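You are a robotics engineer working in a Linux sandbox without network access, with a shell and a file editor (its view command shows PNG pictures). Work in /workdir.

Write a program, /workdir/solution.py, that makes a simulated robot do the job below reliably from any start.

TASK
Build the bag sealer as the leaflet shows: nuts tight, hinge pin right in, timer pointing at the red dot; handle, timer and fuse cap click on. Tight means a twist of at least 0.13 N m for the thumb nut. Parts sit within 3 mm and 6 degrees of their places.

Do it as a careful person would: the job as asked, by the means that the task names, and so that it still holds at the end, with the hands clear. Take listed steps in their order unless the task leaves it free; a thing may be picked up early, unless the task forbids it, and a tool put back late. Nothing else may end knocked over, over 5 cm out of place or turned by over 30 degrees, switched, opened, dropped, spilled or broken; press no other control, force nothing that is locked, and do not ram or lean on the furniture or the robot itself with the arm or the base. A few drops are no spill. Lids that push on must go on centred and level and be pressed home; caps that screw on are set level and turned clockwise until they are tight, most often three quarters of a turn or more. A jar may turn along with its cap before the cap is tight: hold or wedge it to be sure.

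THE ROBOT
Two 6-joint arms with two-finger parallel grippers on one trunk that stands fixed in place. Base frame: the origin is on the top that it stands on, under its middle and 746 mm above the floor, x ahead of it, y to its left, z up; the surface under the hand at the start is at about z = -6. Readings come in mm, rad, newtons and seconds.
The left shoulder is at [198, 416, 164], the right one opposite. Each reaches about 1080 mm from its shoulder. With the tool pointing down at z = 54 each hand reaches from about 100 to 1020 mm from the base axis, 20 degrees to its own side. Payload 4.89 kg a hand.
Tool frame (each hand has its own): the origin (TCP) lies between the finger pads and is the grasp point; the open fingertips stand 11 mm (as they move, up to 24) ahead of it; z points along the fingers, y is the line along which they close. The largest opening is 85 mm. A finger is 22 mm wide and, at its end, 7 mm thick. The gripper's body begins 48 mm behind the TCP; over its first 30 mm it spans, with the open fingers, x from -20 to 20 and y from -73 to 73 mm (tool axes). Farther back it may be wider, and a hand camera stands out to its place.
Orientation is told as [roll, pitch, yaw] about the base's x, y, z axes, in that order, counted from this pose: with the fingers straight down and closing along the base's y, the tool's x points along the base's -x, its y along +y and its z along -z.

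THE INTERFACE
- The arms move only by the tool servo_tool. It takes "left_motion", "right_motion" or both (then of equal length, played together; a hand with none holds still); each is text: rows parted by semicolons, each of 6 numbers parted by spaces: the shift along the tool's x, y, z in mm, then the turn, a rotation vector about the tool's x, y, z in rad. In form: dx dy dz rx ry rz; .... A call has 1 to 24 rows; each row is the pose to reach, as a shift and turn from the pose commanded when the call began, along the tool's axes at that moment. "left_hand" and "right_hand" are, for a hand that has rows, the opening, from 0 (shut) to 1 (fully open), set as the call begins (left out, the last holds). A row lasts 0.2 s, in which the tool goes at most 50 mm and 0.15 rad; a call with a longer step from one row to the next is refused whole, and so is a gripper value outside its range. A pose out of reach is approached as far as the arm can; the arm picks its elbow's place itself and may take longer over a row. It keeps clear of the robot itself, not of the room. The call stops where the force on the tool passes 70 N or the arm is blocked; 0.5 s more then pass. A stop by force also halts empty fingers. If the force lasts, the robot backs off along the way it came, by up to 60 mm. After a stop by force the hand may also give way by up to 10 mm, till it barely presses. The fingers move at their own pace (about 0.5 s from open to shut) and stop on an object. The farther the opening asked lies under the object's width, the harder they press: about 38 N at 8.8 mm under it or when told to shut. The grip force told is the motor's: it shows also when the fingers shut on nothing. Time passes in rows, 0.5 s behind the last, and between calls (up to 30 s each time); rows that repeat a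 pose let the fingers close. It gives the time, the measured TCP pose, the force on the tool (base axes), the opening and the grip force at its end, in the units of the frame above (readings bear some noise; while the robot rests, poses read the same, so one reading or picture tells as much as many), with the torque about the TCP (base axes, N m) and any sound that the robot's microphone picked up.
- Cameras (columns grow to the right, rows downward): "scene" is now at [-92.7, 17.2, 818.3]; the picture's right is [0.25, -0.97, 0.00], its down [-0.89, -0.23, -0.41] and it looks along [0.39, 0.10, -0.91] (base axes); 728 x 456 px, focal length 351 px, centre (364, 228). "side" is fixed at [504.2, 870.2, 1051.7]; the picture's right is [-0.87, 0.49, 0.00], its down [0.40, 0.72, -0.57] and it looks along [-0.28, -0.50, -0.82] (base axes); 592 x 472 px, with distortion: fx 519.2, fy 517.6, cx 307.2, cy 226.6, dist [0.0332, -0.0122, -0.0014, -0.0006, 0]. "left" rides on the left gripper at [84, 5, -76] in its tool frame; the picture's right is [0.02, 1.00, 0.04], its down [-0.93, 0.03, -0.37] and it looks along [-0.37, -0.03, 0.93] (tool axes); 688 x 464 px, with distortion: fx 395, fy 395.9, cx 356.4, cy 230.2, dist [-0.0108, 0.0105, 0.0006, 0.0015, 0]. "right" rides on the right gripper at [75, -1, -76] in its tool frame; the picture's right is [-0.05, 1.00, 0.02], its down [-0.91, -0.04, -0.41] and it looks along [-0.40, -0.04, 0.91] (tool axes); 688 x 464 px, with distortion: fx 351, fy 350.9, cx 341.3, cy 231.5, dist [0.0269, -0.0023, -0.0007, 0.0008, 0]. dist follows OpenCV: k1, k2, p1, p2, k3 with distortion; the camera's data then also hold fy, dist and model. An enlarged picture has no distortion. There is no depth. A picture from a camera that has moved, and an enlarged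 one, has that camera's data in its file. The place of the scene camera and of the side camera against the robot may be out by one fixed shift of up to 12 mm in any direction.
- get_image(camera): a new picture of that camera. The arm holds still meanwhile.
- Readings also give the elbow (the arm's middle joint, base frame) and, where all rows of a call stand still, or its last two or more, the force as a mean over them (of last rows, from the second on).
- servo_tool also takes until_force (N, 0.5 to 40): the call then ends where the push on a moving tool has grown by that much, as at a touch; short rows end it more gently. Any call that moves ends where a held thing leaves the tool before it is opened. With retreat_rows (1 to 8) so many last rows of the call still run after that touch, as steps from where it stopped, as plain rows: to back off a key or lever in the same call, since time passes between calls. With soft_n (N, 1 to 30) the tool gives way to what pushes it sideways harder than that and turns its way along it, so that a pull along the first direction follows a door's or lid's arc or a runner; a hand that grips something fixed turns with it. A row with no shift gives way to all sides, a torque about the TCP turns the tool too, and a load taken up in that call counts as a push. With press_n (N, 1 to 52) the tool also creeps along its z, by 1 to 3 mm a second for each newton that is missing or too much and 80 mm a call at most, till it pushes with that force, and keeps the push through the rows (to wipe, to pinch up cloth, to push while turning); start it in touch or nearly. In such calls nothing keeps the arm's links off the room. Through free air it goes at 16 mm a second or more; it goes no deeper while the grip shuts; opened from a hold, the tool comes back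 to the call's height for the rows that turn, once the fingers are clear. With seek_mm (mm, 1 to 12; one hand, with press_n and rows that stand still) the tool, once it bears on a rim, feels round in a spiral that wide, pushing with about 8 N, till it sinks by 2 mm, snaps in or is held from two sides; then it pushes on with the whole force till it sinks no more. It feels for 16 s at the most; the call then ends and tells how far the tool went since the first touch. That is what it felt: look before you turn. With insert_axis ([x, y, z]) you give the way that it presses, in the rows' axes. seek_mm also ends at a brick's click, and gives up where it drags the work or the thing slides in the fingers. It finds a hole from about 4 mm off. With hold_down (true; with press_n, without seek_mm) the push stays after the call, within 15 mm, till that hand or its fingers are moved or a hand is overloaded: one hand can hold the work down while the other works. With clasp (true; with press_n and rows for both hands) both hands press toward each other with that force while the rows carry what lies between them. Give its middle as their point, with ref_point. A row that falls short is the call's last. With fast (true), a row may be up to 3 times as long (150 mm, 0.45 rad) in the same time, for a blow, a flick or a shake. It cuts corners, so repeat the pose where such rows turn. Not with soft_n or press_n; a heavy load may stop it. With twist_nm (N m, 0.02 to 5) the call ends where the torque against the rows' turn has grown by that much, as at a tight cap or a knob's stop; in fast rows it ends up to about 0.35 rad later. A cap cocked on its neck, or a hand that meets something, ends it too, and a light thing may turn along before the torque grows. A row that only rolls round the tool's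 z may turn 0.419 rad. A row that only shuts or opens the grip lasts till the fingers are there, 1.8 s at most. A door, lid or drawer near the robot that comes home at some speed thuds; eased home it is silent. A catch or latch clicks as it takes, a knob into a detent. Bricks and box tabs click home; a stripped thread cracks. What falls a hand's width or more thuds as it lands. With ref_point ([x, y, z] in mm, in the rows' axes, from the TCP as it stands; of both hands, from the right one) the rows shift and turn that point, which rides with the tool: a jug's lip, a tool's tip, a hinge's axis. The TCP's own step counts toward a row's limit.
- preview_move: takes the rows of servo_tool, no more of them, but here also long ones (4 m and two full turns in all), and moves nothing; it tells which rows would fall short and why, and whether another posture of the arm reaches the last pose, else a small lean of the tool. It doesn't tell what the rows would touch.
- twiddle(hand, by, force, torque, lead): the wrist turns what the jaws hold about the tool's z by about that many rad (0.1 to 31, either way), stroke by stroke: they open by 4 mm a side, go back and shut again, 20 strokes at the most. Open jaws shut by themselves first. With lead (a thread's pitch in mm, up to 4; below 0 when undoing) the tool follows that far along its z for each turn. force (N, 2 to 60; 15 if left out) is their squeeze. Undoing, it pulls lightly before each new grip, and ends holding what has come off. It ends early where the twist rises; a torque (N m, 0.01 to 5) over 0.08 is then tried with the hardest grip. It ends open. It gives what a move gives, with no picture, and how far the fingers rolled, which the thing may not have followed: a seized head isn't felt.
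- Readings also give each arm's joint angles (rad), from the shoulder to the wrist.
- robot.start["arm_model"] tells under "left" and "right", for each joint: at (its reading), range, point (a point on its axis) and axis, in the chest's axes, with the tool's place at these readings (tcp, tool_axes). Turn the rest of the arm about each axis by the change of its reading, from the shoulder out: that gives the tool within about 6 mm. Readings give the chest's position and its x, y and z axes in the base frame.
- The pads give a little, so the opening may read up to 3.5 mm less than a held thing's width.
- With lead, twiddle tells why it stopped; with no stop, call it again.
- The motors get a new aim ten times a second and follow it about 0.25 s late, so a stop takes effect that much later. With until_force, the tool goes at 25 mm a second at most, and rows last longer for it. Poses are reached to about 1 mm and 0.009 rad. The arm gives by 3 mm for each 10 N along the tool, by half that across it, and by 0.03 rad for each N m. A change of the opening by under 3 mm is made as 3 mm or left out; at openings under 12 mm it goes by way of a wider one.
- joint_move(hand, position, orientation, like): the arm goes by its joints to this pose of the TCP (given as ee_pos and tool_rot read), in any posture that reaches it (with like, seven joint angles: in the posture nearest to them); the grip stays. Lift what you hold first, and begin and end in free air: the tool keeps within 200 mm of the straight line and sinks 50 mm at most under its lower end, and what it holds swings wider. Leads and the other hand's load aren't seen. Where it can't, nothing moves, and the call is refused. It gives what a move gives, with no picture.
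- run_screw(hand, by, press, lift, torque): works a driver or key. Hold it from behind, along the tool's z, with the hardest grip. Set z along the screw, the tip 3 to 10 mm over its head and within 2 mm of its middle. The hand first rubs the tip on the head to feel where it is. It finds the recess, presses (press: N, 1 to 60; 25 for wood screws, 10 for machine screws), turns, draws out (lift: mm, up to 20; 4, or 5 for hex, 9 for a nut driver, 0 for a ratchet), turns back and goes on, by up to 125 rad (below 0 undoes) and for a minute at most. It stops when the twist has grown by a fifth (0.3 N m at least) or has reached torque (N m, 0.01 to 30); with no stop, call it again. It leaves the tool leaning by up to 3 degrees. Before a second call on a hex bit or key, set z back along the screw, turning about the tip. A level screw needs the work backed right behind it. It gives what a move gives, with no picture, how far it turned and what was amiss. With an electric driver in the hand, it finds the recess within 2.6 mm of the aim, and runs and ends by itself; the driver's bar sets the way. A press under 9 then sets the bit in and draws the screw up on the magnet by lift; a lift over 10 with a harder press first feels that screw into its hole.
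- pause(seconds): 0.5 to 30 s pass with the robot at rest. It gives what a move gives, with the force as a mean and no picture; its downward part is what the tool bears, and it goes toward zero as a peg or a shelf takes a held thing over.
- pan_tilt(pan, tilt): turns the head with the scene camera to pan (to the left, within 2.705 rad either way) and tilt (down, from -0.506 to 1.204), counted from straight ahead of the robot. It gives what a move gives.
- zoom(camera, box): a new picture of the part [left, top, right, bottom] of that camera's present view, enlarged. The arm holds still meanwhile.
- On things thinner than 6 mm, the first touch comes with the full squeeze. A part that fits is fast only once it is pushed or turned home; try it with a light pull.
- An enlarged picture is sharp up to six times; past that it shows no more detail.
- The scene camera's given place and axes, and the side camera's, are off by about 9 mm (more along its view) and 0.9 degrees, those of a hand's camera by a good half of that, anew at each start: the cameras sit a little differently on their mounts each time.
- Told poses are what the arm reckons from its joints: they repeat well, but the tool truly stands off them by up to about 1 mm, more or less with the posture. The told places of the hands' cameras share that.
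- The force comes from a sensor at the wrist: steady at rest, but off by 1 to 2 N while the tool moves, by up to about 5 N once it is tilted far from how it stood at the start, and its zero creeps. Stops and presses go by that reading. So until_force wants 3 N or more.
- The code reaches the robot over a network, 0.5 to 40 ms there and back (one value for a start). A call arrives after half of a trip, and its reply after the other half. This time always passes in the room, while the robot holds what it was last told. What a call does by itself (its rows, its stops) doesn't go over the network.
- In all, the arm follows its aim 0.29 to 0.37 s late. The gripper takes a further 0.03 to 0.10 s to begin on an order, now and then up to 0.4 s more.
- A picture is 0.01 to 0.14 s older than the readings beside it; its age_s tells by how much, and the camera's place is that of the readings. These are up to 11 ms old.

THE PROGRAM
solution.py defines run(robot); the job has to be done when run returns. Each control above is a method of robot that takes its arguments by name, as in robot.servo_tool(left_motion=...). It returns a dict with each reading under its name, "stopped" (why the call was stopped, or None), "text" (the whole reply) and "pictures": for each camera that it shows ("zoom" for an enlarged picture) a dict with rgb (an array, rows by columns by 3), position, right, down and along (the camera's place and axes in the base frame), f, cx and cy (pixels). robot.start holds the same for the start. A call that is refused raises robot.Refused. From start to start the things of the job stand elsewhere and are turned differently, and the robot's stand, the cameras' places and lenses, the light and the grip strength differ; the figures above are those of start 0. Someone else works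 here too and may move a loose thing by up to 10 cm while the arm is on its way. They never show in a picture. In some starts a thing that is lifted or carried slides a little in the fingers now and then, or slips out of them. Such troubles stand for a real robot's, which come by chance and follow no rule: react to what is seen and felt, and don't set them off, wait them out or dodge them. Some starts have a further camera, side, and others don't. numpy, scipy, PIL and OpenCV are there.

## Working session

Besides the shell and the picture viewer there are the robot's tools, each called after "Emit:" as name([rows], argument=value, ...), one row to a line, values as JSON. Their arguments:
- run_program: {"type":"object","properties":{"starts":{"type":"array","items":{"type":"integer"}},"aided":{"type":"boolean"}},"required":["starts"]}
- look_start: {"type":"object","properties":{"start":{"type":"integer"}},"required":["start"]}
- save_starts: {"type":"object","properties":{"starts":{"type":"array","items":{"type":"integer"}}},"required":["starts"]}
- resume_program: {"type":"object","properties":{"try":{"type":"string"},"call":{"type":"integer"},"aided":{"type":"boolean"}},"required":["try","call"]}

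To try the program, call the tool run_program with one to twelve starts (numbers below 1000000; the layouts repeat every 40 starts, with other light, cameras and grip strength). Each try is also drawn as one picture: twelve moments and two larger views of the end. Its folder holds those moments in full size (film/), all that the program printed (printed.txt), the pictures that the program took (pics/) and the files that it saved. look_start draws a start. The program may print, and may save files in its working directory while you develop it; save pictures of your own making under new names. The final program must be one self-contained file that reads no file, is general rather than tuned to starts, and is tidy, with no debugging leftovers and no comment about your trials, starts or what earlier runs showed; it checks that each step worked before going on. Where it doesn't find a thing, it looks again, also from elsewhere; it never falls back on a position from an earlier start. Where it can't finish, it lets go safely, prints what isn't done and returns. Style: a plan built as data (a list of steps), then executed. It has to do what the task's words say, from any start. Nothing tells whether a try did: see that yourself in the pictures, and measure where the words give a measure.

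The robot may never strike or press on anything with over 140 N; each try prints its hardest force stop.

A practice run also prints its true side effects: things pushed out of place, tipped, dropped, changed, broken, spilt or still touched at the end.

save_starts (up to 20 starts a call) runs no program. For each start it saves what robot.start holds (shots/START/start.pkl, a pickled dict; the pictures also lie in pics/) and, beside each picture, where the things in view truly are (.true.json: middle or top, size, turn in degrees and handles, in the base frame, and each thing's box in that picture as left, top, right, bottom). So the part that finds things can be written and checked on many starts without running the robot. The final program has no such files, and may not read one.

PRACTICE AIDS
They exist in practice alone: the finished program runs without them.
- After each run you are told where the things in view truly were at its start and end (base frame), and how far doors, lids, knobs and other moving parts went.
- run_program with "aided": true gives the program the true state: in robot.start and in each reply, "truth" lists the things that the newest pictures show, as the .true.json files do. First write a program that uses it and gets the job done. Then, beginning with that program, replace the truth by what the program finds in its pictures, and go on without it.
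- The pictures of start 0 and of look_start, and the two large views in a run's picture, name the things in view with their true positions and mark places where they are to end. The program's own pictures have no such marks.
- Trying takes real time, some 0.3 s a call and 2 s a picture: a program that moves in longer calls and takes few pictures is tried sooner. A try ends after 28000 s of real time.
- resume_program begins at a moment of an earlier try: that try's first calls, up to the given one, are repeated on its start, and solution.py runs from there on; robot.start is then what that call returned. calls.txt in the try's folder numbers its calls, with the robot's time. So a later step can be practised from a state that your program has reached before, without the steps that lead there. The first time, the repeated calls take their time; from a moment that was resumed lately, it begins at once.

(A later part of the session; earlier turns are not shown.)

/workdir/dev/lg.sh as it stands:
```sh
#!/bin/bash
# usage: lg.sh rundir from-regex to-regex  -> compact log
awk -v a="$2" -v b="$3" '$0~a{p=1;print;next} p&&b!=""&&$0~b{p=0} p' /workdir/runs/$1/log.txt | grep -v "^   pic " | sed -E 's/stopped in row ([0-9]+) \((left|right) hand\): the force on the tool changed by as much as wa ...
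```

Emit:
run_program(starts=[556,596,636,555,558,559,561,562,563,564,565,566])

```text
start 556: the program ran to its end; ended at 2225 s after 1211 calls; force stops 0; side effects: none; picture: runs/033_start556/film.png
truly, at the start (base frame, mm): sealer body middle [335.0, -19.0, 45.0], turned -167.0 degrees; insulating bar middle [280.0, -201.0, 19.0], turned 168.0 degrees; heating strip middle [369.0, 223.0, 16.0], turned 179.0 degrees; non-stick cover middle [291.0, -267.0, 16.0], turned -10.0 degrees; clamp strip middle [370.0, 303.0, 16.0], turned -4.0 degrees; clamp strip middle [372.0, 258.0, 16.0], turned 174.0 degrees; ceramic fuse middle [364.0, 334.0, 21.0], turned 31.0 degrees; pressure arm middle [288.0, -406.0, 18.0], turned -13.0 degrees; hinge pin middle [500.0, 330.0, 12.0], turned -92.0 degrees; thumb nut middle [210.0, 395.0, 3.0], turned -132.0 degrees; thumb nut middle [297.0, 386.0, 11.0], turned -132.0 degrees; thumb nut middle [327.0, 358.0, 11.0], turned 164.0 degrees; thumb nut middle [362.0, 450.0, 3.0], turned 23.0 degrees; fuse cap middle [435.0, 395.0, 17.0], turned 40.0 degrees; timer knob middle [249.0, 424.0, 14.0], turned -77.0 degrees; arm handle middle [501.0, 199.0, 21.0], turned -53.0 degrees
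truly, at the end (base frame, mm): sealer body middle [334.0, -20.0, 45.0], turned -166.0 degrees; insulating bar middle [361.0, -32.0, 50.0], turned -166.0 degrees; heating strip middle [361.0, -32.0, 58.0], turned -166.0 degrees; non-stick cover middle [361.0, -33.0, 55.0], turned 14.0 degrees; clamp strip middle [367.0, -55.0, 55.0], turned 13.0 degrees; clamp strip middle [355.0, -9.0, 55.0], turned -166.0 degrees; ceramic fuse middle [439.0, 48.0, 66.0], turned 33.0 degrees; pressure arm middle [343.0, -37.0, 79.0], turned -167.0 degrees; hinge pin middle [226.0, -60.0, 78.0], turned -166.0 degrees; thumb nut middle [293.0, -25.0, 64.0], turned 52.0 degrees; thumb nut middle [304.0, -70.0, 64.0], turned 121.0 degrees; thumb nut middle [418.0, 5.0, 64.0], turned 124.0 degrees; thumb nut middle [429.0, -39.0, 64.0], turned -135.0 degrees; fuse cap middle [440.0, 48.0, 73.0], turned -110.0 degrees; timer knob middle [348.0, 21.0, 60.0], turned -167.0 degrees; arm handle middle [443.0, -14.0, 103.0], turned -22.0 degrees
LAID insulating bar
insulating bar: the fingers met something beside it
insulating bar: the fingers met something beside it
insulating bar: the fingers met something beside it
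insulating bar: the fingers met something beside it
insulating bar: the fingers cannot get round the insulating bar as it lies
LAID heating strip
heating strip: the fingers cannot get round the heating strip as it lies
non-stick cover: it is no longer where it was seen
LAID clamp strip
pressure arm: it is no longer where it was seen
pressure arm: it has swung in the fingers
The bag sealer is built.

start 596: the program ran to its end; ended at 957 s after 642 calls; force stops 1, the hardest at 70 N; side effects: none; picture: runs/033_start596/film.png
truly, at the start (base frame, mm): sealer body middle [335.0, -19.0, 45.0], turned -167.0 degrees; insulating bar middle [280.0, -201.0, 19.0], turned 168.0 degrees; heating strip middle [369.0, 223.0, 16.0], turned 179.0 degrees; non-stick cover middle [291.0, -267.0, 16.0], turned -10.0 degrees; clamp strip middle [370.0, 303.0, 16.0], turned -4.0 degrees; clamp strip middle [372.0, 258.0, 16.0], turned 174.0 degrees; ceramic fuse middle [364.0, 334.0, 21.0], turned 31.0 degrees; pressure arm middle [288.0, -406.0, 18.0], turned -13.0 degrees; hinge pin middle [500.0, 330.0, 12.0], turned -92.0 degrees; thumb nut middle [210.0, 395.0, 3.0], turned -132.0 degrees; thumb nut middle [297.0, 386.0, 11.0], turned -132.0 degrees; thumb nut middle [327.0, 358.0, 11.0], turned 164.0 degrees; thumb nut middle [362.0, 450.0, 3.0], turned 23.0 degrees; fuse cap middle [435.0, 395.0, 17.0], turned 40.0 degrees; timer knob middle [249.0, 424.0, 14.0], turned -77.0 degrees; arm handle middle [501.0, 199.0, 21.0], turned -53.0 degrees
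truly, at the end (base frame, mm): sealer body middle [335.0, -19.0, 45.0], turned -167.0 degrees; insulating bar middle [362.0, -32.0, 50.0], turned -167.0 degrees; heating strip middle [287.0, -170.0, 0.0], turned 170.0 degrees; non-stick cover middle [289.0, -286.0, 16.0], turned -10.0 degrees; clamp strip middle [370.0, 303.0, 16.0], turned -4.0 degrees; clamp strip middle [372.0, 258.0, 16.0], turned 174.0 degrees; ceramic fuse middle [364.0, 334.0, 21.0], turned 31.0 degrees; pressure arm middle [287.0, -413.0, 18.0], turned -10.0 degrees; hinge pin middle [500.0, 330.0, 12.0], turned -92.0 degrees; thumb nut middle [210.0, 395.0, 3.0], turned -132.0 degrees; thumb nut middle [297.0, 386.0, 11.0], turned -132.0 degrees; thumb nut middle [327.0, 358.0, 11.0], turned 164.0 degrees; thumb nut middle [362.0, 450.0, 3.0], turned 23.0 degrees; fuse cap middle [435.0, 395.0, 17.0], turned 40.0 degrees; timer knob middle [249.0, 424.0, 14.0], turned -77.0 degrees; arm handle middle [501.0, 199.0, 21.0], turned -53.0 degrees
LAID insulating bar
insulating bar: the fingers met something beside it
insulating bar: the fingers met something beside it
insulating bar: the fingers met something beside it
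insulating bar: the fingers met something beside it
insulating bar: the fingers cannot get round the insulating bar as it lies
LAID heating strip
heating strip: the fingers met something beside it
heating strip: the fingers met something beside it
heating strip: the left arm fell short of its way
heating strip: the fingers met something beside it
heating strip: the fingers cannot get round the heating strip as it lies
heating strip: the fingers closed to 0.0 mm, not to 12.7
heating strip: the fingers met something beside it
heating strip: the fingers met something beside it
heating strip: the fingers met something beside it
heating strip: the fingers cannot get round the heating strip as it lies
heating strip: the fingers met something beside it
heating strip: the fingers closed to 3.1 mm, not to 12.7
heating strip: the fingers met something beside it
heating strip: the fingers met something beside it
heating strip: the fingers cannot get round the heating strip as it lies
heating strip: the fingers met something beside it
Not done: heating strip, non-stick cover, clamp strip, clamp strip, thumb nut, thumb nut, thumb nut, thumb nut, ceramic fuse, fuse cap, timer knob, pressure arm, hinge pin, arm handle

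start 636: the program ran to its end; ended at 2566 s after 1534 calls; force stops 0; side effects: none; picture: runs/033_start636/film.png
truly, at the start (base frame, mm): sealer body middle [335.0, -19.0, 45.0], turned -167.0 degrees; insulating bar middle [280.0, -201.0, 19.0], turned 168.0 degrees; heating strip middle [369.0, 223.0, 16.0], turned 179.0 degrees; non-stick cover middle [291.0, -267.0, 16.0], turned -10.0 degrees; clamp strip middle [370.0, 303.0, 16.0], turned -4.0 degrees; clamp strip middle [372.0, 258.0, 16.0], turned 174.0 degrees; pressure arm middle [288.0, -406.0, 18.0], turned -13.0 degrees; hinge pin middle [500.0, 330.0, 12.0], turned -92.0 degrees; thumb nut middle [210.0, 395.0, 3.0], turned -132.0 degrees; thumb nut middle [297.0, 386.0, 11.0], turned -132.0 degrees; thumb nut middle [327.0, 358.0, 11.0], turned 164.0 degrees; thumb nut middle [362.0, 450.0, 3.0], turned 23.0 degrees; fuse cap middle [435.0, 395.0, 17.0], turned 40.0 degrees; timer knob middle [249.0, 424.0, 14.0], turned -77.0 degrees; arm handle middle [501.0, 199.0, 21.0], turned -53.0 degrees; leaflet middle [604.0, -45.0, 130.0], turned -91.0 degrees
truly, at the end (base frame, mm): sealer body middle [334.0, -20.0, 45.0], turned -166.0 degrees; insulating bar middle [362.0, -32.0, 50.0], turned -166.0 degrees; heating strip middle [361.0, -32.0, 58.0], turned -166.0 degrees; non-stick cover middle [361.0, -33.0, 55.0], turned 14.0 degrees; clamp strip middle [367.0, -54.0, 55.0], turned 14.0 degrees; clamp strip middle [356.0, -10.0, 55.0], turned -166.0 degrees; pressure arm middle [344.0, -36.0, 79.0], turned -166.0 degrees; hinge pin middle [227.0, -59.0, 78.0], turned -167.0 degrees; thumb nut middle [293.0, -25.0, 64.0], turned 154.0 degrees; thumb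 nut middle [304.0, -70.0, 64.0], turned 158.0 degrees; thumb nut middle [419.0, 6.0, 64.0], turned 37.0 degrees; thumb nut middle [429.0, -39.0, 64.0], turned -75.0 degrees; fuse cap middle [440.0, 48.0, 73.0], turned 42.0 degrees; timer knob middle [348.0, 21.0, 60.0], turned -166.0 degrees; arm handle middle [443.0, -12.0, 103.0], turned -48.0 degrees; small parts board middle [385.0, 312.0, 6.0], turned -92.0 degrees
LAID insulating bar
insulating bar: it is no longer where it was seen
insulating bar: the fingers met something beside it
insulating bar: the fingers met something beside it
insulating bar: the fingers met something beside it
insulating bar: the fingers met something beside it
insulating bar: the fingers cannot get round the insulating bar as it lies
LAID heating strip
heating strip: the fingers met something beside it
heating strip: the fingers met something beside it
heating strip: the fingers met something beside it
heating strip: the fingers met something beside it
heating strip: the fingers cannot get round the heating strip as it lies
non-stick cover: it is no longer where it was seen
LAID clamp strip
clamp strip: it has slipped out of the fingers
pressure arm: it is no longer where it was seen
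The bag sealer is built.

start 555: the program ran to its end; ended at 1925 s after 969 calls; force stops 0; side effects: none; picture: runs/033_start555/film.png
truly, at the start (base frame, mm): sealer body middle [297.0, -107.0, 42.0], turned -178.0 degrees; insulating bar middle [327.0, -305.0, 15.0], turned -176.0 degrees; heating strip middle [391.0, 89.0, 11.0], turned -6.0 degrees; non-stick cover middle [333.0, -373.0, 11.0], turned 11.0 degrees; clamp strip middle [375.0, 179.0, 12.0], turned -168.0 degrees; clamp strip middle [385.0, 135.0, 12.0], turned -175.0 degrees; ceramic fuse middle [350.0, 235.0, 16.0], turned 63.0 degrees; pressure arm middle [303.0, -546.0, 2.0], turned -165.0 degrees; hinge pin middle [503.0, 226.0, 8.0], turned -82.0 degrees; thumb nut middle [246.0, 228.0, 7.0], turned -27.0 degrees; thumb nut middle [228.0, 274.0, 7.0], turned -7.0 degrees; thumb nut middle [277.0, 268.0, 7.0], turned 59.0 degrees; thumb nut middle [374.0, 331.0, -2.0], turned 73.0 degrees; fuse cap middle [499.0, 121.0, 13.0], turned 148.0 degrees; timer knob middle [398.0, 287.0, 10.0], turned 70.0 degrees; arm handle middle [443.0, 337.0, 8.0], turned 47.0 degrees
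truly, at the end (base frame, mm): sealer body middle [297.0, -107.0, 42.0], turned -178.0 degrees; insulating bar middle [322.0, -125.0, 47.0], turned -178.0 degrees; heating strip middle [322.0, -125.0, 55.0], turned 2.0 degrees; non-stick cover middle [321.0, -124.0, 52.0], turned 2.0 degrees; clamp strip middle [322.0, -149.0, 52.0], turned -178.0 degrees; clamp strip middle [321.0, -100.0, 52.0], turned -178.0 degrees; ceramic fuse middle [418.0, -60.0, 64.0], turned 47.0 degrees; pressure arm middle [303.0, -127.0, 77.0], turned -178.0 degrees; hinge pin middle [179.0, -125.0, 76.0], turned -178.0 degrees; thumb nut middle [388.0, -99.0, 61.0], turned 82.0 degrees; thumb nut middle [253.0, -103.0, 61.0], turned -166.0 degrees; thumb nut middle [255.0, -151.0, 61.0], turned -114.0 degrees; thumb nut middle [389.0, -146.0, 61.0], turned -177.0 degrees; fuse cap middle [418.0, -60.0, 71.0], turned 147.0 degrees; timer knob middle [319.0, -68.0, 58.0], turned -179.0 degrees; arm handle middle [409.0, -124.0, 102.0], turned 107.0 degrees
The bag sealer is built.

start 558: the program ran to its end; ended at 1861 s after 948 calls; force stops 0; side effects: none; picture: runs/033_start558/film.png
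truly, at the start (base frame, mm): sealer body middle [323.0, -183.0, 46.0], turned -29.0 degrees; insulating bar middle [318.0, -387.0, 18.0], turned 175.0 degrees; heating strip middle [317.0, 86.0, 15.0], turned -170.0 degrees; non-stick cover middle [307.0, -458.0, 15.0], turned 1.0 degrees; clamp strip middle [301.0, 173.0, 15.0], turned 12.0 degrees; clamp strip middle [311.0, 128.0, 15.0], turned -168.0 degrees; ceramic fuse middle [286.0, 206.0, 20.0], turned -107.0 degrees; pressure arm middle [271.0, -573.0, 26.0], turned -174.0 degrees; hinge pin middle [425.0, 230.0, 11.0], turned -80.0 degrees; thumb nut middle [164.0, 223.0, 10.0], turned 7.0 degrees; thumb nut middle [187.0, 257.0, 10.0], turned -77.0 degrees; thumb nut middle [252.0, 235.0, 10.0], turned 64.0 degrees; thumb nut middle [294.0, 286.0, 10.0], turned -141.0 degrees; fuse cap middle [165.0, 174.0, 16.0], turned 16.0 degrees; timer knob middle [473.0, 63.0, 4.0], turned 42.0 degrees; arm handle middle [454.0, 133.0, 20.0], turned 85.0 degrees
truly, at the end (base frame, mm): sealer body middle [322.0, -183.0, 46.0], turned -29.0 degrees; insulating bar middle [311.0, -154.0, 52.0], turned 151.0 degrees; heating strip middle [311.0, -154.0, 60.0], turned 151.0 degrees; non-stick cover middle [310.0, -154.0, 56.0], turned -29.0 degrees; clamp strip middle [323.0, -132.0, 57.0], turned -29.0 degrees; clamp strip middle [298.0, -175.0, 57.0], turned 151.0 degrees; ceramic fuse middle [191.0, -160.0, 69.0], turned -66.0 degrees; pressure arm middle [329.0, -163.0, 82.0], turned -29.0 degrees; hinge pin middle [436.0, -229.0, 81.0], turned -30.0 degrees; thumb nut middle [238.0, -142.0, 66.0], turned -59.0 degrees; thumb nut middle [359.0, -208.0, 66.0], turned -170.0 degrees; thumb nut middle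 [382.0, -166.0, 66.0], turned -57.0 degrees; thumb nut middle [262.0, -99.0, 66.0], turned 44.0 degrees; fuse cap middle [192.0, -160.0, 76.0], turned 115.0 degrees; timer knob middle [282.0, -204.0, 62.0], turned -28.0 degrees; arm handle middle [234.0, -110.0, 108.0], turned 155.0 degrees
The bag sealer is built.

start 559: the program ran to its end; ended at 1751 s after 948 calls; force stops 0; side effects: none; picture: runs/033_start559/film.png
truly, at the start (base frame, mm): sealer body middle [379.0, -111.0, 46.0], turned 44.0 degrees; insulating bar middle [366.0, -355.0, 19.0], turned 10.0 degrees; heating strip middle [304.0, 67.0, 16.0], turned -162.0 degrees; non-stick cover middle [379.0, -429.0, 16.0], turned 10.0 degrees; clamp strip middle [283.0, 146.0, 17.0], turned 18.0 degrees; clamp strip middle [296.0, 104.0, 17.0], turned -158.0 degrees; pressure arm middle [390.0, -514.0, 31.0], turned 10.0 degrees; hinge pin middle [398.0, 213.0, 13.0], turned -76.0 degrees; thumb nut middle [140.0, 86.0, 3.0], turned 152.0 degrees; thumb nut middle [174.0, 234.0, 12.0], turned -48.0 degrees; thumb nut middle [189.0, 196.0, 12.0], turned 116.0 degrees; thumb nut middle [193.0, 247.0, 12.0], turned -162.0 degrees; fuse cap middle [472.0, 141.0, 8.0], turned -75.0 degrees; timer knob middle [104.0, 247.0, 6.0], turned -40.0 degrees; arm handle middle [379.0, 315.0, 13.0], turned 7.0 degrees; leaflet middle [657.0, -73.0, 130.0], turned -76.0 degrees
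truly, at the end (base frame, mm): sealer body middle [378.0, -110.0, 46.0], turned 44.0 degrees; insulating bar middle [348.0, -113.0, 52.0], turned 44.0 degrees; heating strip middle [348.0, -113.0, 60.0], turned -136.0 degrees; non-stick cover middle [347.0, -113.0, 56.0], turned 44.0 degrees; clamp strip middle [331.0, -96.0, 57.0], turned -136.0 degrees; clamp strip middle [364.0, -130.0, 57.0], turned -135.0 degrees; ceramic fuse middle [320.0, -225.0, 68.0], turned 163.0 degrees; pressure arm middle [361.0, -100.0, 81.0], turned 44.0 degrees; hinge pin middle [452.0, -18.0, 80.0], turned 44.0 degrees; thumb nut middle [317.0, -176.0, 65.0], turned -170.0 degrees; thumb nut middle [283.0, -142.0, 65.0], turned -101.0 degrees; thumb nut middle [379.0, -49.0, 65.0], turned 5.0 degrees; thumb nut middle [412.0, -83.0, 65.0], turned 131.0 degrees; fuse cap middle [320.0, -225.0, 75.0], turned 147.0 degrees; timer knob middle [387.0, -153.0, 62.0], turned 45.0 degrees; arm handle middle [286.0, -173.0, 106.0], turned -4.0 degrees
The bag sealer is built.

start 561: the program ran to its end; ended at 1994 s after 1030 calls; force stops 0; side effects: none; picture: runs/033_start561/film.png
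truly, at the start (base frame, mm): sealer body middle [408.0, 97.0, 48.0], turned -138.0 degrees; insulating bar middle [316.0, -113.0, 20.0], turned 174.0 degrees; heating strip middle [423.0, 317.0, 17.0], turned 2.0 degrees; non-stick cover middle [314.0, -192.0, 17.0], turned -2.0 degrees; clamp strip middle [434.0, 410.0, 17.0], turned -1.0 degrees; clamp strip middle [429.0, 359.0, 17.0], turned 180.0 degrees; ceramic fuse middle [455.0, 443.0, 22.0], turned 121.0 degrees; pressure arm middle [233.0, -254.0, 28.0], turned -4.0 degrees; hinge pin middle [571.0, 420.0, 13.0], turned -98.0 degrees; thumb nut middle [303.0, 359.0, 12.0], turned 86.0 degrees; thumb nut middle [280.0, 510.0, 3.0], turned 10.0 degrees; thumb nut middle [362.0, 477.0, 12.0], turned -114.0 degrees; thumb nut middle [362.0, 522.0, 12.0], turned -60.0 degrees; fuse cap middle [446.0, 261.0, 8.0], turned -13.0 degrees; timer knob middle [500.0, 508.0, 15.0], turned -134.0 degrees; arm handle middle [615.0, 496.0, 22.0], turned 62.0 degrees
truly, at the end (base frame, mm): sealer body middle [407.0, 98.0, 48.0], turned -138.0 degrees; insulating bar middle [439.0, 99.0, 54.0], turned -138.0 degrees; heating strip middle [439.0, 100.0, 62.0], turned 42.0 degrees; non-stick cover middle [438.0, 100.0, 59.0], turned 42.0 degrees; clamp strip middle [456.0, 82.0, 59.0], turned 42.0 degrees; clamp strip middle [422.0, 119.0, 59.0], turned -138.0 degrees; ceramic fuse middle [473.0, 215.0, 71.0], turned 117.0 degrees; pressure arm middle [425.0, 86.0, 85.0], turned -138.0 degrees; hinge pin middle [326.0, 5.0, 83.0], turned -139.0 degrees; thumb nut middle [474.0, 164.0, 68.0], turned -26.0 degrees; thumb nut middle [371.0, 72.0, 68.0], turned -148.0 degrees; thumb nut middle [404.0, 35.0, 68.0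], turned 120.0 degrees; thumb nut middle [507.0, 128.0, 68.0], turned -177.0 degrees; fuse cap middle [472.0, 215.0, 79.0], turned 131.0 degrees; timer knob middle [400.0, 143.0, 65.0], turned -137.0 degrees; arm handle middle [507.0, 159.0, 111.0], turned 130.0 degrees
thumb nut: it has slipped out of the fingers
timer knob: it has slipped out of the fingers
The bag sealer is built.

start 562: the program ran to its end; ended at 1915 s after 1042 calls; force stops 0; side effects: none; picture: runs/033_start562/film.png
truly, at the start (base frame, mm): sealer body middle [329.0, -196.0, 45.0], turned 22.0 degrees; insulating bar middle [373.0, -414.0, 18.0], turned -19.0 degrees; heating strip middle [375.0, 36.0, 14.0], turned -166.0 degrees; non-stick cover middle [347.0, -487.0, 14.0], turned -19.0 degrees; clamp strip middle [356.0, 123.0, 15.0], turned -159.0 degrees; clamp strip middle [366.0, 83.0, 15.0], turned 21.0 degrees; ceramic fuse middle [350.0, 163.0, 20.0], turned 97.0 degrees; pressure arm middle [255.0, -625.0, 6.0], turned 170.0 degrees; hinge pin middle [476.0, 188.0, 11.0], turned -77.0 degrees; thumb nut middle [250.0, 64.0, 10.0], turned -89.0 degrees; thumb nut middle [202.0, 247.0, 1.0], turned 84.0 degrees; thumb nut middle [289.0, 143.0, 10.0], turned -31.0 degrees; thumb nut middle [290.0, 206.0, 10.0], turned -163.0 degrees; fuse cap middle [497.0, 233.0, 16.0], turned 56.0 degrees; timer knob middle [495.0, 105.0, 13.0], turned -170.0 degrees; arm handle middle [509.0, 24.0, 11.0], turned 9.0 degrees
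truly, at the end (base frame, mm): sealer body middle [328.0, -195.0, 45.0], turned 22.0 degrees; insulating bar middle [299.0, -187.0, 51.0], turned 22.0 degrees; heating strip middle [299.0, -187.0, 59.0], turned -158.0 degrees; non-stick cover middle [299.0, -187.0, 55.0], turned 22.0 degrees; clamp strip middle [289.0, -164.0, 56.0], turned -158.0 degrees; clamp strip middle [308.0, -209.0, 56.0], turned 22.0 degrees; ceramic fuse middle [230.0, -282.0, 67.0], turned 99.0 degrees; pressure arm middle [317.0, -179.0, 81.0], turned 23.0 degrees; hinge pin middle [433.0, -136.0, 79.0], turned 21.0 degrees; thumb nut middle [245.0, -235.0, 65.0], turned 69.0 degrees; thumb nut middle [227.0, -190.0, 65.0], turned 5.0 degrees; thumb nut middle [352.0, -138.0, 65.0], turned 144.0 degrees; thumb nut middle [370.0, -183.0, 65.0], turned -6.0 degrees; fuse cap middle [230.0, -282.0, 75.0], turned -1.0 degrees; timer knob middle [320.0, -239.0, 61.0], turned 23.0 degrees; arm handle middle [218.0, -220.0, 106.0], turned 70.0 degrees
The bag sealer is built.

start 563: the program ran to its end; ended at 1948 s after 991 calls; force stops 0; side effects: none; picture: runs/033_start563/film.png
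truly, at the start (base frame, mm): sealer body middle [371.0, 7.0, 46.0], turned 127.0 degrees; insulating bar middle [318.0, -198.0, 19.0], turned 173.0 degrees; heating strip middle [400.0, 218.0, 16.0], turned 163.0 degrees; non-stick cover middle [309.0, -287.0, 16.0], turned -17.0 degrees; clamp strip middle [425.0, 297.0, 16.0], turned -16.0 degrees; clamp strip middle [414.0, 258.0, 16.0], turned 163.0 degrees; ceramic fuse middle [435.0, 327.0, 21.0], turned -20.0 degrees; pressure arm middle [356.0, -414.0, 27.0], turned -41.0 degrees; hinge pin middle [557.0, 294.0, 12.0], turned -107.0 degrees; thumb nut middle [246.0, 330.0, 3.0], turned 107.0 degrees; thumb nut middle [276.0, 448.0, 3.0], turned 6.0 degrees; thumb nut middle [379.0, 351.0, 12.0], turned 176.0 degrees; thumb nut middle [381.0, 417.0, 12.0], turned 155.0 degrees; fuse cap middle [566.0, 416.0, 9.0], turned 48.0 degrees; timer knob middle [543.0, 349.0, 14.0], turned 126.0 degrees; arm handle middle [555.0, 198.0, 21.0], turned 114.0 degrees
truly, at the end (base frame, mm): sealer body middle [369.0, 6.0, 46.0], turned 127.0 degrees; insulating bar middle [368.0, -24.0, 51.0], turned 127.0 degrees; heating strip middle [368.0, -24.0, 60.0], turned 127.0 degrees; non-stick cover middle [368.0, -24.0, 56.0], turned -53.0 degrees; clamp strip middle [349.0, -38.0, 57.0], turned -53.0 degrees; clamp strip middle [387.0, -10.0, 57.0], turned 127.0 degrees; ceramic fuse middle [476.0, -65.0, 68.0], turned -81.0 degrees; pressure arm middle [357.0, -10.0, 81.0], turned 127.0 degrees; hinge pin middle [287.0, 91.0, 80.0], turned 128.0 degrees; thumb nut middle [309.0, 14.0, 65.0], turned 38.0 degrees; thumb nut middle [389.0, -92.0, 65.0], turned -164.0 degrees; thumb nut middle [427.0, -63.0, 65.0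], turned -11.0 degrees; thumb nut middle [347.0, 43.0, 65.0], turned -8.0 degrees; fuse cap middle [476.0, -66.0, 75.0], turned -13.0 degrees; timer knob middle [413.0, 10.0, 62.0], turned 128.0 degrees; arm handle middle [421.0, -94.0, 106.0], turned 83.0 degrees
The bag sealer is built.

start 564: the program ran to its end; ended at 1771 s after 918 calls; force stops 0; side effects: none; picture: runs/033_start564/film.png
truly, at the start (base frame, mm): sealer body middle [221.0, -85.0, 43.0], turned -123.0 degrees; insulating bar middle [285.0, -350.0, 16.0], turned 22.0 degrees; heating strip middle [273.0, 110.0, 13.0], turned 3.0 degrees; non-stick cover middle [313.0, -419.0, 13.0], turned 22.0 degrees; clamp strip middle [264.0, 199.0, 13.0], turned -166.0 degrees; clamp strip middle [269.0, 156.0, 13.0], turned 6.0 degrees; ceramic fuse middle [255.0, 225.0, 18.0], turned 18.0 degrees; pressure arm middle [340.0, -499.0, 27.0], turned 22.0 degrees; hinge pin middle [388.0, 244.0, 9.0], turned -85.0 degrees; thumb nut middle [131.0, 220.0, 9.0], turned -91.0 degrees; thumb nut middle [123.0, 269.0, 9.0], turned 2.0 degrees; thumb nut middle [182.0, 257.0, 9.0], turned 73.0 degrees; thumb nut middle [223.0, 334.0, 0.0], turned 5.0 degrees; fuse cap middle [210.0, 282.0, 14.0], turned -34.0 degrees; timer knob middle [136.0, 142.0, 11.0], turned -10.0 degrees; arm handle middle [285.0, 310.0, 18.0], turned 112.0 degrees
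truly, at the end (base frame, mm): sealer body middle [220.0, -85.0, 43.0], turned -123.0 degrees; insulating bar middle [248.0, -76.0, 48.0], turned 57.0 degrees; heating strip middle [248.0, -76.0, 56.0], turned 57.0 degrees; non-stick cover middle [249.0, -76.0, 53.0], turned 57.0 degrees; clamp strip middle [268.0, -88.0, 53.0], turned 57.0 degrees; clamp strip middle [229.0, -63.0, 53.0], turned -123.0 degrees; ceramic fuse middle [250.0, 38.0, 64.0], turned -4.0 degrees; pressure arm middle [239.0, -92.0, 77.0], turned -123.0 degrees; hinge pin middle [168.0, -190.0, 76.0], turned -124.0 degrees; thumb nut middle [264.0, -8.0, 61.0], turned -129.0 degrees; thumb nut middle [193.0, -118.0, 61.0], turned 107.0 degrees; thumb nut middle [232.0, -143.0, 61.0], turned 48.0 degrees; thumb nut middle [304.0, -34.0, 61.0], turned 175.0 degrees; fuse cap middle [251.0, 37.0, 72.0], turned -12.0 degrees; timer knob middle [202.0, -46.0, 58.0], turned -123.0 degrees; arm handle middle [296.0, -6.0, 101.0], turned 111.0 degrees
The bag sealer is built.

start 565: the program ran to its end; ended at 1762 s after 969 calls; force stops 0; side effects: none; picture: runs/033_start565/film.png
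truly, at the start (base frame, mm): sealer body middle [288.0, 37.0, 49.0], turned 171.0 degrees; insulating bar middle [229.0, -117.0, 22.0], turned 13.0 degrees; heating strip middle [376.0, 281.0, 18.0], turned -178.0 degrees; non-stick cover middle [246.0, -192.0, 18.0], turned 13.0 degrees; clamp strip middle [372.0, 370.0, 19.0], turned 11.0 degrees; clamp strip middle [369.0, 325.0, 19.0], turned -175.0 degrees; ceramic fuse middle [386.0, 417.0, 24.0], turned -71.0 degrees; pressure arm middle [261.0, -277.0, 33.0], turned 13.0 degrees; hinge pin middle [496.0, 409.0, 15.0], turned -88.0 degrees; thumb nut middle [256.0, 331.0, 14.0], turned 179.0 degrees; thumb nut middle [211.0, 467.0, 9.0], turned -122.0 degrees; thumb nut middle [339.0, 399.0, 14.0], turned 76.0 degrees; thumb nut middle [385.0, 449.0, 14.0], turned -44.0 degrees; fuse cap middle [422.0, 422.0, 20.0], turned 150.0 degrees; timer knob middle [206.0, 418.0, 8.0], turned -33.0 degrees; arm handle middle [493.0, 484.0, 24.0], turned -165.0 degrees
truly, at the end (base frame, mm): sealer body middle [287.0, 38.0, 49.0], turned 171.0 degrees; insulating bar middle [308.0, 14.0, 54.0], turned -10.0 degrees; heating strip middle [308.0, 14.0, 63.0], turned 171.0 degrees; non-stick cover middle [308.0, 15.0, 59.0], turned -10.0 degrees; clamp strip middle [304.0, -10.0, 60.0], turned -9.0 degrees; clamp strip middle [312.0, 39.0, 60.0], turned 171.0 degrees; ceramic fuse middle [416.0, 59.0, 71.0], turned -107.0 degrees; pressure arm middle [290.0, 17.0, 84.0], turned 170.0 degrees; hinge pin middle [168.0, 43.0, 83.0], turned 170.0 degrees; thumb nut middle [378.0, 27.0, 68.0], turned -133.0 degrees; thumb nut middle [245.0, 50.0, 68.0], turned 17.0 degrees; thumb nut middle [237.0, 2.0, 68.0],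 turned 149.0 degrees; thumb nut middle [371.0, -20.0, 68.0], turned -3.0 degrees; fuse cap middle [416.0, 59.0, 79.0], turned 142.0 degrees; timer knob middle [317.0, 71.0, 65.0], turned 170.0 degrees; arm handle middle [395.0, -1.0, 110.0], turned -142.0 degrees
pressure arm: the arms are in each other's way
The bag sealer is built.

start 566: the program ran to its end; ended at 2050 s after 1051 calls; force stops 0; side effects: none; picture: runs/033_start566/film.png
truly, at the start (base frame, mm): sealer body middle [343.0, -105.0, 42.0], turned -146.0 degrees; insulating bar middle [388.0, -361.0, 13.0], turned -174.0 degrees; heating strip middle [332.0, 121.0, 10.0], turned 32.0 degrees; non-stick cover middle [386.0, -437.0, 10.0], turned 6.0 degrees; clamp strip middle [314.0, 203.0, 10.0], turned 19.0 degrees; clamp strip middle [325.0, 170.0, 10.0], turned -160.0 degrees; ceramic fuse middle [296.0, 230.0, 15.0], turned -60.0 degrees; pressure arm middle [391.0, -525.0, 25.0], turned 6.0 degrees; hinge pin middle [430.0, 277.0, 7.0], turned -75.0 degrees; thumb nut middle [196.0, 224.0, 6.0], turned 97.0 degrees; thumb nut middle [243.0, 340.0, -1.0], turned 12.0 degrees; thumb nut middle [340.0, 268.0, 6.0], turned 120.0 degrees; thumb nut middle [252.0, 294.0, 6.0], turned 169.0 degrees; fuse cap middle [144.0, 187.0, 3.0], turned -62.0 degrees; arm handle middle [514.0, 369.0, 7.0], turned 16.0 degrees; leaflet middle [640.0, -144.0, 123.0], turned -78.0 degrees
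truly, at the end (base frame, mm): sealer body middle [343.0, -104.0, 42.0], turned -146.0 degrees; insulating bar middle [374.0, -107.0, 47.0], turned -146.0 degrees; heating strip middle [374.0, -106.0, 55.0], turned 34.0 degrees; non-stick cover middle [375.0, -107.0, 52.0], turned 34.0 degrees; clamp strip middle [388.0, -128.0, 52.0], turned 34.0 degrees; clamp strip middle [360.0, -87.0, 52.0], turned -146.0 degrees; ceramic fuse middle [424.0, 2.0, 64.0], turned -22.0 degrees; pressure arm middle [359.0, -118.0, 78.0], turned -146.0 degrees; hinge pin middle [250.0, -184.0, 76.0], turned -146.0 degrees; thumb nut middle [331.0, -166.0, 61.0], turned 128.0 degrees; thumb nut middle [445.0, -89.0, 61.0], turned 135.0 degrees; thumb nut middle [418.0, -48.0, 61.0], turned 159.0 degrees; thumb nut middle [303.0, -125.0, 61.0], turned -124.0 degrees; fuse cap middle [423.0, 2.0, 72.0], turned 7.0 degrees; timer knob middle [342.0, -58.0, 58.0], turned -146.0 degrees; arm handle middle [449.0, -58.0, 103.0], turned -130.0 degrees
thumb nut: the fingers closed to 8.5 mm, not to 17.3
thumb nut: it is no longer where it was seen
thumb nut: it is no longer where it was seen
The bag sealer is built.
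```

```bash
cd /workdir; for s in 596 556 636; do echo == $s; W=175 dev/lg.sh 033_start$s "^PRINT LAID" "======= 2" | grep -E "gap=-?0\.[0-9]/[1-9]|70 N|block|stopped" | sed -E 's/ r=\[[^]]*\]//; s/t=[0-9.]+ //' | head -34; done
```

```text
== 596
#231 hand=0.0 r n=14 p=[287.3,-153.3,57.4] F=[0.0,0.0,0.4] gap=0.0/37.9 
#232 until_force=4 r n=15 p=[286.9,-153.2,32.8] F=[0.1,0.0,0.7] gap=0.0/36.9 STOP15
#233 r n=1 p=[286.9,-153.2,32.7] F=[-2.0,-1.2,6.0] gap=0.0/36.9 
#234 until_force=9 r n=13 p=[286.7,-156.6,32.8] F=[-1.3,-2.8,4.5] gap=0.0/37.4 STOP4
#235 until_force=9 r n=17 p=[292.4,-125.3,32.8] F=[-1.4,-4.4,6.6] gap=0.0/36.8 
#236 r n=4 p=[292.0,-125.0,71.0] F=[-0.8,0.7,-0.2] gap=0.0/37.7 
#238 r n=13 p=[538.8,-260.9,276.7] F=[0.0,0.0,-0.6] gap=0.0/37.9 
#425 hand=0.0 r n=14 p=[290.0,-153.3,47.5] F=[0.4,-0.2,0.5] gap=0.0/34.3 
#426 until_force=4 r n=15 p=[290.2,-153.3,24.2] F=[0.6,-0.2,0.2] gap=0.0/33.5 STOP14
#427 r n=1 p=[290.1,-153.3,24.2] F=[-1.0,-1.1,6.3] gap=0.0/34.1 
#428 until_force=9 r n=13 p=[288.3,-166.3,24.6] F=[0.7,-1.5,2.3] gap=0.0/33.8 STOP10
#429 until_force=9 r n=17 p=[288.2,-164.1,23.7] F=[0.3,2.5,2.8] gap=0.0/33.6 STOP3
#430 r n=4 p=[288.0,-164.6,62.4] F=[-0.1,-0.2,-0.6] gap=0.0/34.4 
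#432 r n=12 p=[417.9,-267.9,297.0] F=[-0.6,0.8,0.1] gap=0.0/33.7 
#462 hand=3.67 l n=3 p=[389.5,-172.1,26.6] F=[0.0,0.1,6.4] gap=0.0/37.1 
#509 hand=0.0 r n=10 p=[287.8,-153.3,49.4] F=[1.2,-1.1,1.0] gap=0.0/38.4 
#510 until_force=4 r n=15 p=[288.2,-153.1,23.1] F=[0.0,-0.9,-0.1] gap=0.0/37.2 STOP15
#511 r n=1 p=[288.2,-153.1,22.8] F=[-0.9,-1.1,5.0] gap=0.0/36.8 
#512 until_force=9 r n=13 p=[285.4,-168.4,23.0] F=[-0.2,-0.9,1.2] gap=0.0/37.7 STOP11
#513 r n=4 p=[285.1,-168.4,61.3] F=[0.1,-0.1,0.0] gap=0.0/38.0 
#515 r n=12 p=[417.6,-267.8,296.2] F=[-0.1,-0.4,-0.2] gap=0.0/37.9 
#559 hand=3.67 r n=3 p=[187.1,-144.6,26.8] F=[1.0,-0.6,-0.4] gap=3.1/0.2 stopped in row 3 (right hand): the force on the tool passed its limit 
#593 hand=0.0 r n=14 p=[288.1,-162.6,47.3] F=[0.1,-0.5,-0.4] gap=0.0/37.7 
#594 until_force=4 r n=15 p=[288.0,-162.3,22.9] F=[0.4,0.0,0.7] gap=0.0/36.2 STOP15
#595 r n=1 p=[288.1,-162.2,22.7] F=[-1.1,-0.5,6.4] gap=0.0/36.7 
#596 until_force=9 r n=13 p=[289.2,-159.7,23.0] F=[-1.7,0.9,3.2] gap=0.0/37.0 STOP4
#597 until_force=9 r n=17 p=[287.3,-171.2,23.0] F=[-0.6,-1.1,4.7] gap=0.0/37.8 STOP9
#598 r n=4 p=[286.8,-171.5,60.9] F=[0.7,0.0,0.3] gap=0.0/38.2 
#600 r n=16 p=[446.1,-456.5,298.2] F=[0.4,0.2,0.0] gap=0.0/37.9 
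== 556
#253 hand=0.0 r n=14 p=[286.7,-154.1,55.8] F=[-0.3,0.0,1.0] gap=0.0/30.0 
#254 until_force=4 r n=15 p=[286.9,-154.1,32.3] F=[-0.6,0.4,1.7] gap=0.0/30.9 STOP15
#255 r n=1 p=[286.9,-154.1,32.3] F=[-2.1,-0.8,7.3] gap=0.0/30.6 
#256 until_force=9 r n=13 p=[285.4,-166.0,31.5] F=[-0.3,-0.3,0.9] gap=0.0/30.3 STOP9
#257 until_force=9 r n=17 p=[290.4,-134.1,30.8] F=[-0.9,-1.0,3.7] gap=0.0/30.2 
#258 r n=4 p=[290.1,-134.0,69.9] F=[-0.7,0.5,0.1] gap=0.0/30.3 
#260 r n=12 p=[538.1,-262.0,275.6] F=[-0.8,0.6,0.4] gap=0.0/30.4 
#354 hand=0.0 r n=12 p=[286.6,-156.5,46.6] F=[0.2,0.2,1.2] gap=0.0/21.3 
#355 until_force=4 r n=15 p=[286.9,-156.6,23.8] F=[-0.1,0.1,1.0] gap=0.0/21.5 STOP14
#356 r n=1 p=[286.9,-156.6,23.8] F=[-2.0,-0.6,6.9] gap=0.0/21.0 
#357 until_force=9 r n=13 p=[287.1,-155.4,23.9] F=[-1.0,3.7,4.4] gap=0.0/21.7 STOP3
#358 until_force=9 r n=17 p=[284.6,-176.9,24.1] F=[0.7,-0.3,3.0] gap=0.0/21.5 STOP15
#359 r n=4 p=[283.5,-176.6,62.1] F=[-0.7,0.9,0.4] gap=0.0/21.2 
#919 hand=0.0 l n=4 p=[438.8,48.1,129.5] F=[-0.5,0.5,-0.5] gap=0.0/32.7 
#920 l n=2 p=[438.8,48.1,129.5] F=[-0.2,0.6,-0.4] gap=0.0/32.5 
#921 l n=2 p=[438.7,48.0,129.4] F=[-0.2,0.2,0.1] gap=0.0/33.3 
#922 until_force=6 l n=10 p=[439.0,47.9,105.1] F=[0.1,-0.1,1.3] gap=0.0/30.8 STOP10
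#923 l n=1 p=[438.9,47.9,105.1] F=[-0.1,0.0,1.0] gap=0.0/31.3 
#924 l n=3 p=[438.7,47.9,137.7] F=[-0.3,0.3,-0.3] gap=0.0/32.8 
#991 hand=0.0 l n=10 p=[347.8,21.5,117.3] F=[-0.2,0.0,-0.4] gap=0.0/33.3 
#992 l n=2 p=[347.8,21.5,117.4] F=[-0.3,0.0,-0.2] gap=0.0/32.9 
#993 l n=2 p=[347.8,21.2,117.3] F=[0.1,0.2,-0.1] gap=0.0/33.1 
#994 until_force=6 l n=10 p=[347.4,20.9,94.2] F=[0.6,0.1,0.9] gap=0.0/30.5 STOP10
#995 l n=1 p=[347.5,20.8,94.2] F=[0.1,0.8,5.2] gap=0.0/31.2 
#996 l n=1 p=[347.6,21.1,94.1] F=[-0.4,-0.8,7.9] gap=0.0/30.9 
#997 l n=1 p=[347.7,20.9,94.0] F=[-1.9,1.7,13.0] gap=0.0/31.2 
#998 l n=1 p=[347.5,20.6,94.0] F=[-0.1,2.0,15.5] gap=0.0/30.8 
#999 l n=1 p=[347.5,20.8,93.9] F=[-0.3,0.5,19.9] gap=0.0/30.8 
#1000 l n=1 p=[347.5,20.8,93.8] F=[-0.7,1.0,22.5] gap=0.0/30.7 
#1001 l n=1 p=[347.3,20.8,92.6] F=[-2.5,1.8,26.0] gap=0.0/31.3 heard: snap
#1002 l n=2 p=[347.4,20.7,92.7] F=[0.2,-0.1,3.4] gap=0.0/31.0 
#1003 l n=2 p=[347.8,21.0,124.1] F=[0.4,0.3,-0.4] gap=0.0/32.9 
#1142 hand=0.0 l n=11 p=[216.7,-19.2,119.9] F=[-0.2,-0.1,0.6] gap=0.0/28.9 
#1143 l n=3 p=[216.7,-19.1,95.1] F=[0.5,0.0,0.7] gap=0.0/29.2 
== 636
#390 hand=0.0 r n=18 p=[284.8,-156.2,56.3] F=[1.0,0.1,1.2] gap=0.0/30.1 
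#391 until_force=4 r n=15 p=[285.1,-156.2,32.7] F=[0.2,0.3,1.9] gap=0.0/29.4 STOP14
#392 r n=1 p=[284.9,-156.3,32.6] F=[-1.8,-0.7,7.9] gap=0.0/28.5 
#393 until_force=9 r n=13 p=[284.6,-161.8,32.5] F=[-0.7,-0.9,3.7] gap=0.0/30.2 STOP6
#394 until_force=9 r n=17 p=[289.7,-130.0,32.5] F=[0.0,-4.4,7.9] gap=0.0/30.2 
#395 r n=4 p=[288.8,-129.3,71.1] F=[0.0,0.3,0.6] gap=0.0/29.7 
#397 r n=16 p=[448.5,-456.9,295.8] F=[0.3,0.7,0.7] gap=0.0/30.4 
#586 hand=0.0 r n=18 p=[287.0,-154.2,47.0] F=[0.7,-0.2,0.7] gap=0.0/31.4 
#587 until_force=4 r n=15 p=[287.0,-154.1,23.9] F=[1.0,-0.1,1.1] gap=0.0/31.5 STOP14
#588 r n=1 p=[287.1,-154.0,23.8] F=[-0.3,-0.8,7.4] gap=0.0/31.3 
#589 until_force=9 r n=13 p=[287.6,-152.6,23.1] F=[0.6,2.4,2.2] gap=0.0/31.0 STOP3
#590 until_force=9 r n=17 p=[284.2,-177.9,24.2] F=[0.7,0.2,3.9] gap=0.0/31.4 STOP16
#591 r n=4 p=[283.0,-177.9,62.1] F=[0.8,0.2,0.1] gap=0.0/31.2 
#593 r n=16 p=[554.8,-510.4,276.8] F=[0.6,0.6,0.2] gap=0.0/31.6 
#1217 hand=0.0 l n=3 p=[439.0,47.3,128.8] F=[0.3,-0.4,-1.1] gap=0.0/31.0 
#1218 l n=2 p=[439.0,47.3,128.8] F=[0.4,-0.5,-1.0] gap=0.0/31.3 
#1219 until_force=6 l n=10 p=[438.5,47.8,105.8] F=[0.1,-0.6,-0.5] gap=0.0/28.9 STOP10
#1220 l n=1 p=[438.5,47.8,105.7] F=[-0.9,0.3,3.8] gap=0.0/29.6 
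#1221 l n=1 p=[438.5,47.8,105.7] F=[-1.6,0.4,6.2] gap=0.0/28.7 
#1222 l n=1 p=[438.7,47.4,105.4] F=[-1.9,0.0,9.9] gap=0.0/28.7 
#1223 l n=1 p=[439.1,47.2,105.0] F=[-2.5,1.0,12.0] gap=0.0/29.3 
#1224 l n=1 p=[439.2,47.2,105.1] F=[-0.4,-0.3,2.0] gap=0.0/29.2 
#1225 l n=2 p=[439.6,47.3,135.3] F=[0.6,0.2,-1.3] gap=0.0/31.3 
#1267 hand=0.0 l n=4 p=[439.1,46.7,132.9] F=[0.2,0.1,-1.2] gap=0.0/30.2 
#1268 l n=2 p=[439.1,46.8,132.8] F=[0.6,0.2,-1.4] gap=0.0/30.2 
#1269 l n=2 p=[439.0,46.6,132.7] F=[0.4,-0.1,-1.0] gap=0.0/30.7 
#1270 l n=2 p=[438.9,47.5,132.7] F=[0.5,0.1,-0.7] gap=0.0/30.1 
#1271 until_force=6 l n=10 p=[438.9,47.2,109.0] F=[0.5,-0.5,0.3] gap=0.0/28.6 STOP10
#1272 l n=1 p=[439.0,47.2,108.8] F=[-0.3,0.1,4.4] gap=0.0/29.4 
#1273 l n=1 p=[438.7,47.1,108.7] F=[0.9,0.1,6.4] gap=0.0/29.1 
#1274 l n=1 p=[439.0,47.0,108.6] F=[-0.8,0.8,9.5] gap=0.0/28.1 
#1275 l n=1 p=[438.8,47.3,108.5] F=[-0.1,-0.7,13.6] gap=0.0/29.4 
#1276 l n=1 p=[439.2,46.9,108.4] F=[-0.8,1.1,16.4] gap=0.0/28.5 
#1277 l n=1 p=[439.3,47.2,108.3] F=[-1.1,0.1,21.0] gap=0.0/28.7 
```

```bash
cd /workdir; ls; ls src dev; wc -l src/*.py; cat dev/mkfinal.sh; cat dev/mk.sh
```

```text
__pycache__
dev
old
pics
runs
shots
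solution.py
src
start0
dev:
030_start555.pkl
030_start556.pkl
cal1.pkl
cal18.pkl
cal6.pkl
cal9.pkl
chk.py
dbg.py
e25.txt
ed.py
env.py
ex13.pkl
fake.py
kin.py
lg.sh
lib0.py
meas.py
mk.sh
mkfinal.sh
mont.py
pc.py
pm.py
replay.py
rs.py
st.py
sv.py
t10.py
t11.py
t12.py
t13.py
t14.py
t15.py
t16.py
t2.py
t20.py
t21.py
t22.py
t23.py
t24.py
t25.py
t26.py
t27.py
t28.py
t29.py
t3.py
t30.py
t31.py
t32.py
t33.py
t34.py
t35.py
t36.py
t37.py
t38.py
t39.py
t4.py
t40.py
t41.py
t42.py
t43.py
t44.py
t45.py
t46.py
t47.py
t48.py
t49.py
t5.py
t50.py
t51.py
t52.py
t53.py
t54.py
t55.py
t56.py
t57.py
t58.py
t59.py
t6.py
t60.py
t61.py
t62.py
t63.py
t64.py
t65.py
t66.py
t67.py
t68.py
t69.py
t7.py
t70.py
t71.py
t72.py
t73.py
t74.py
t8.py
t9.py
truth.py
x_cal.py
x_fine.py
x_full.py
x_gather.py
x_ledge.py
x_phys.py
x_phys2.py
x_res555.py
x_survey.py

src:
a_geometry.py
b_shapes.py
c_views.py
d_parts.py
e_arms.py
f_rig.py
g_bench.py
h_calibrate.py
i_measure.py
i_search.py
j_grasp.py
k_fit.py
l_secure.py
y_plan.py
   134 src/a_geometry.py
   127 src/b_shapes.py
   215 src/c_views.py
    75 src/d_parts.py
   133 src/e_arms.py
   347 src/f_rig.py
   207 src/g_bench.py
   156 src/h_calibrate.py
   110 src/i_measure.py
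   303 src/i_search.py
   297 src/j_grasp.py
   195 src/k_fit.py
   129 src/l_secure.py
   131 src/y_plan.py
  2559 total
#!/bin/bash
cd /workdir; python3 - "${1:-solution.py}" <<'PY'
import glob,sys
parts=[''.join(l for l in open(f) if not l.rstrip().endswith('# DEV')).rstrip('\n') for f in sorted(glob.glob('src/[a-y]_*.py'))]
open(sys.argv[1],'w').write('\n\n\n'.join(parts)+'\n')
PY
python3 -m py_compile "${1:-solution.py}"
#!/bin/bash
# usage: mk.sh tailfile   (dev build)
cd /workdir; (for f in src/[a-y]_*.py; do cat $f; echo; echo; done; cat dev/dbg.py; for f in "$@"; do cat dev/$f; done) > solution.py; python3 -m py_compile solution.py
```

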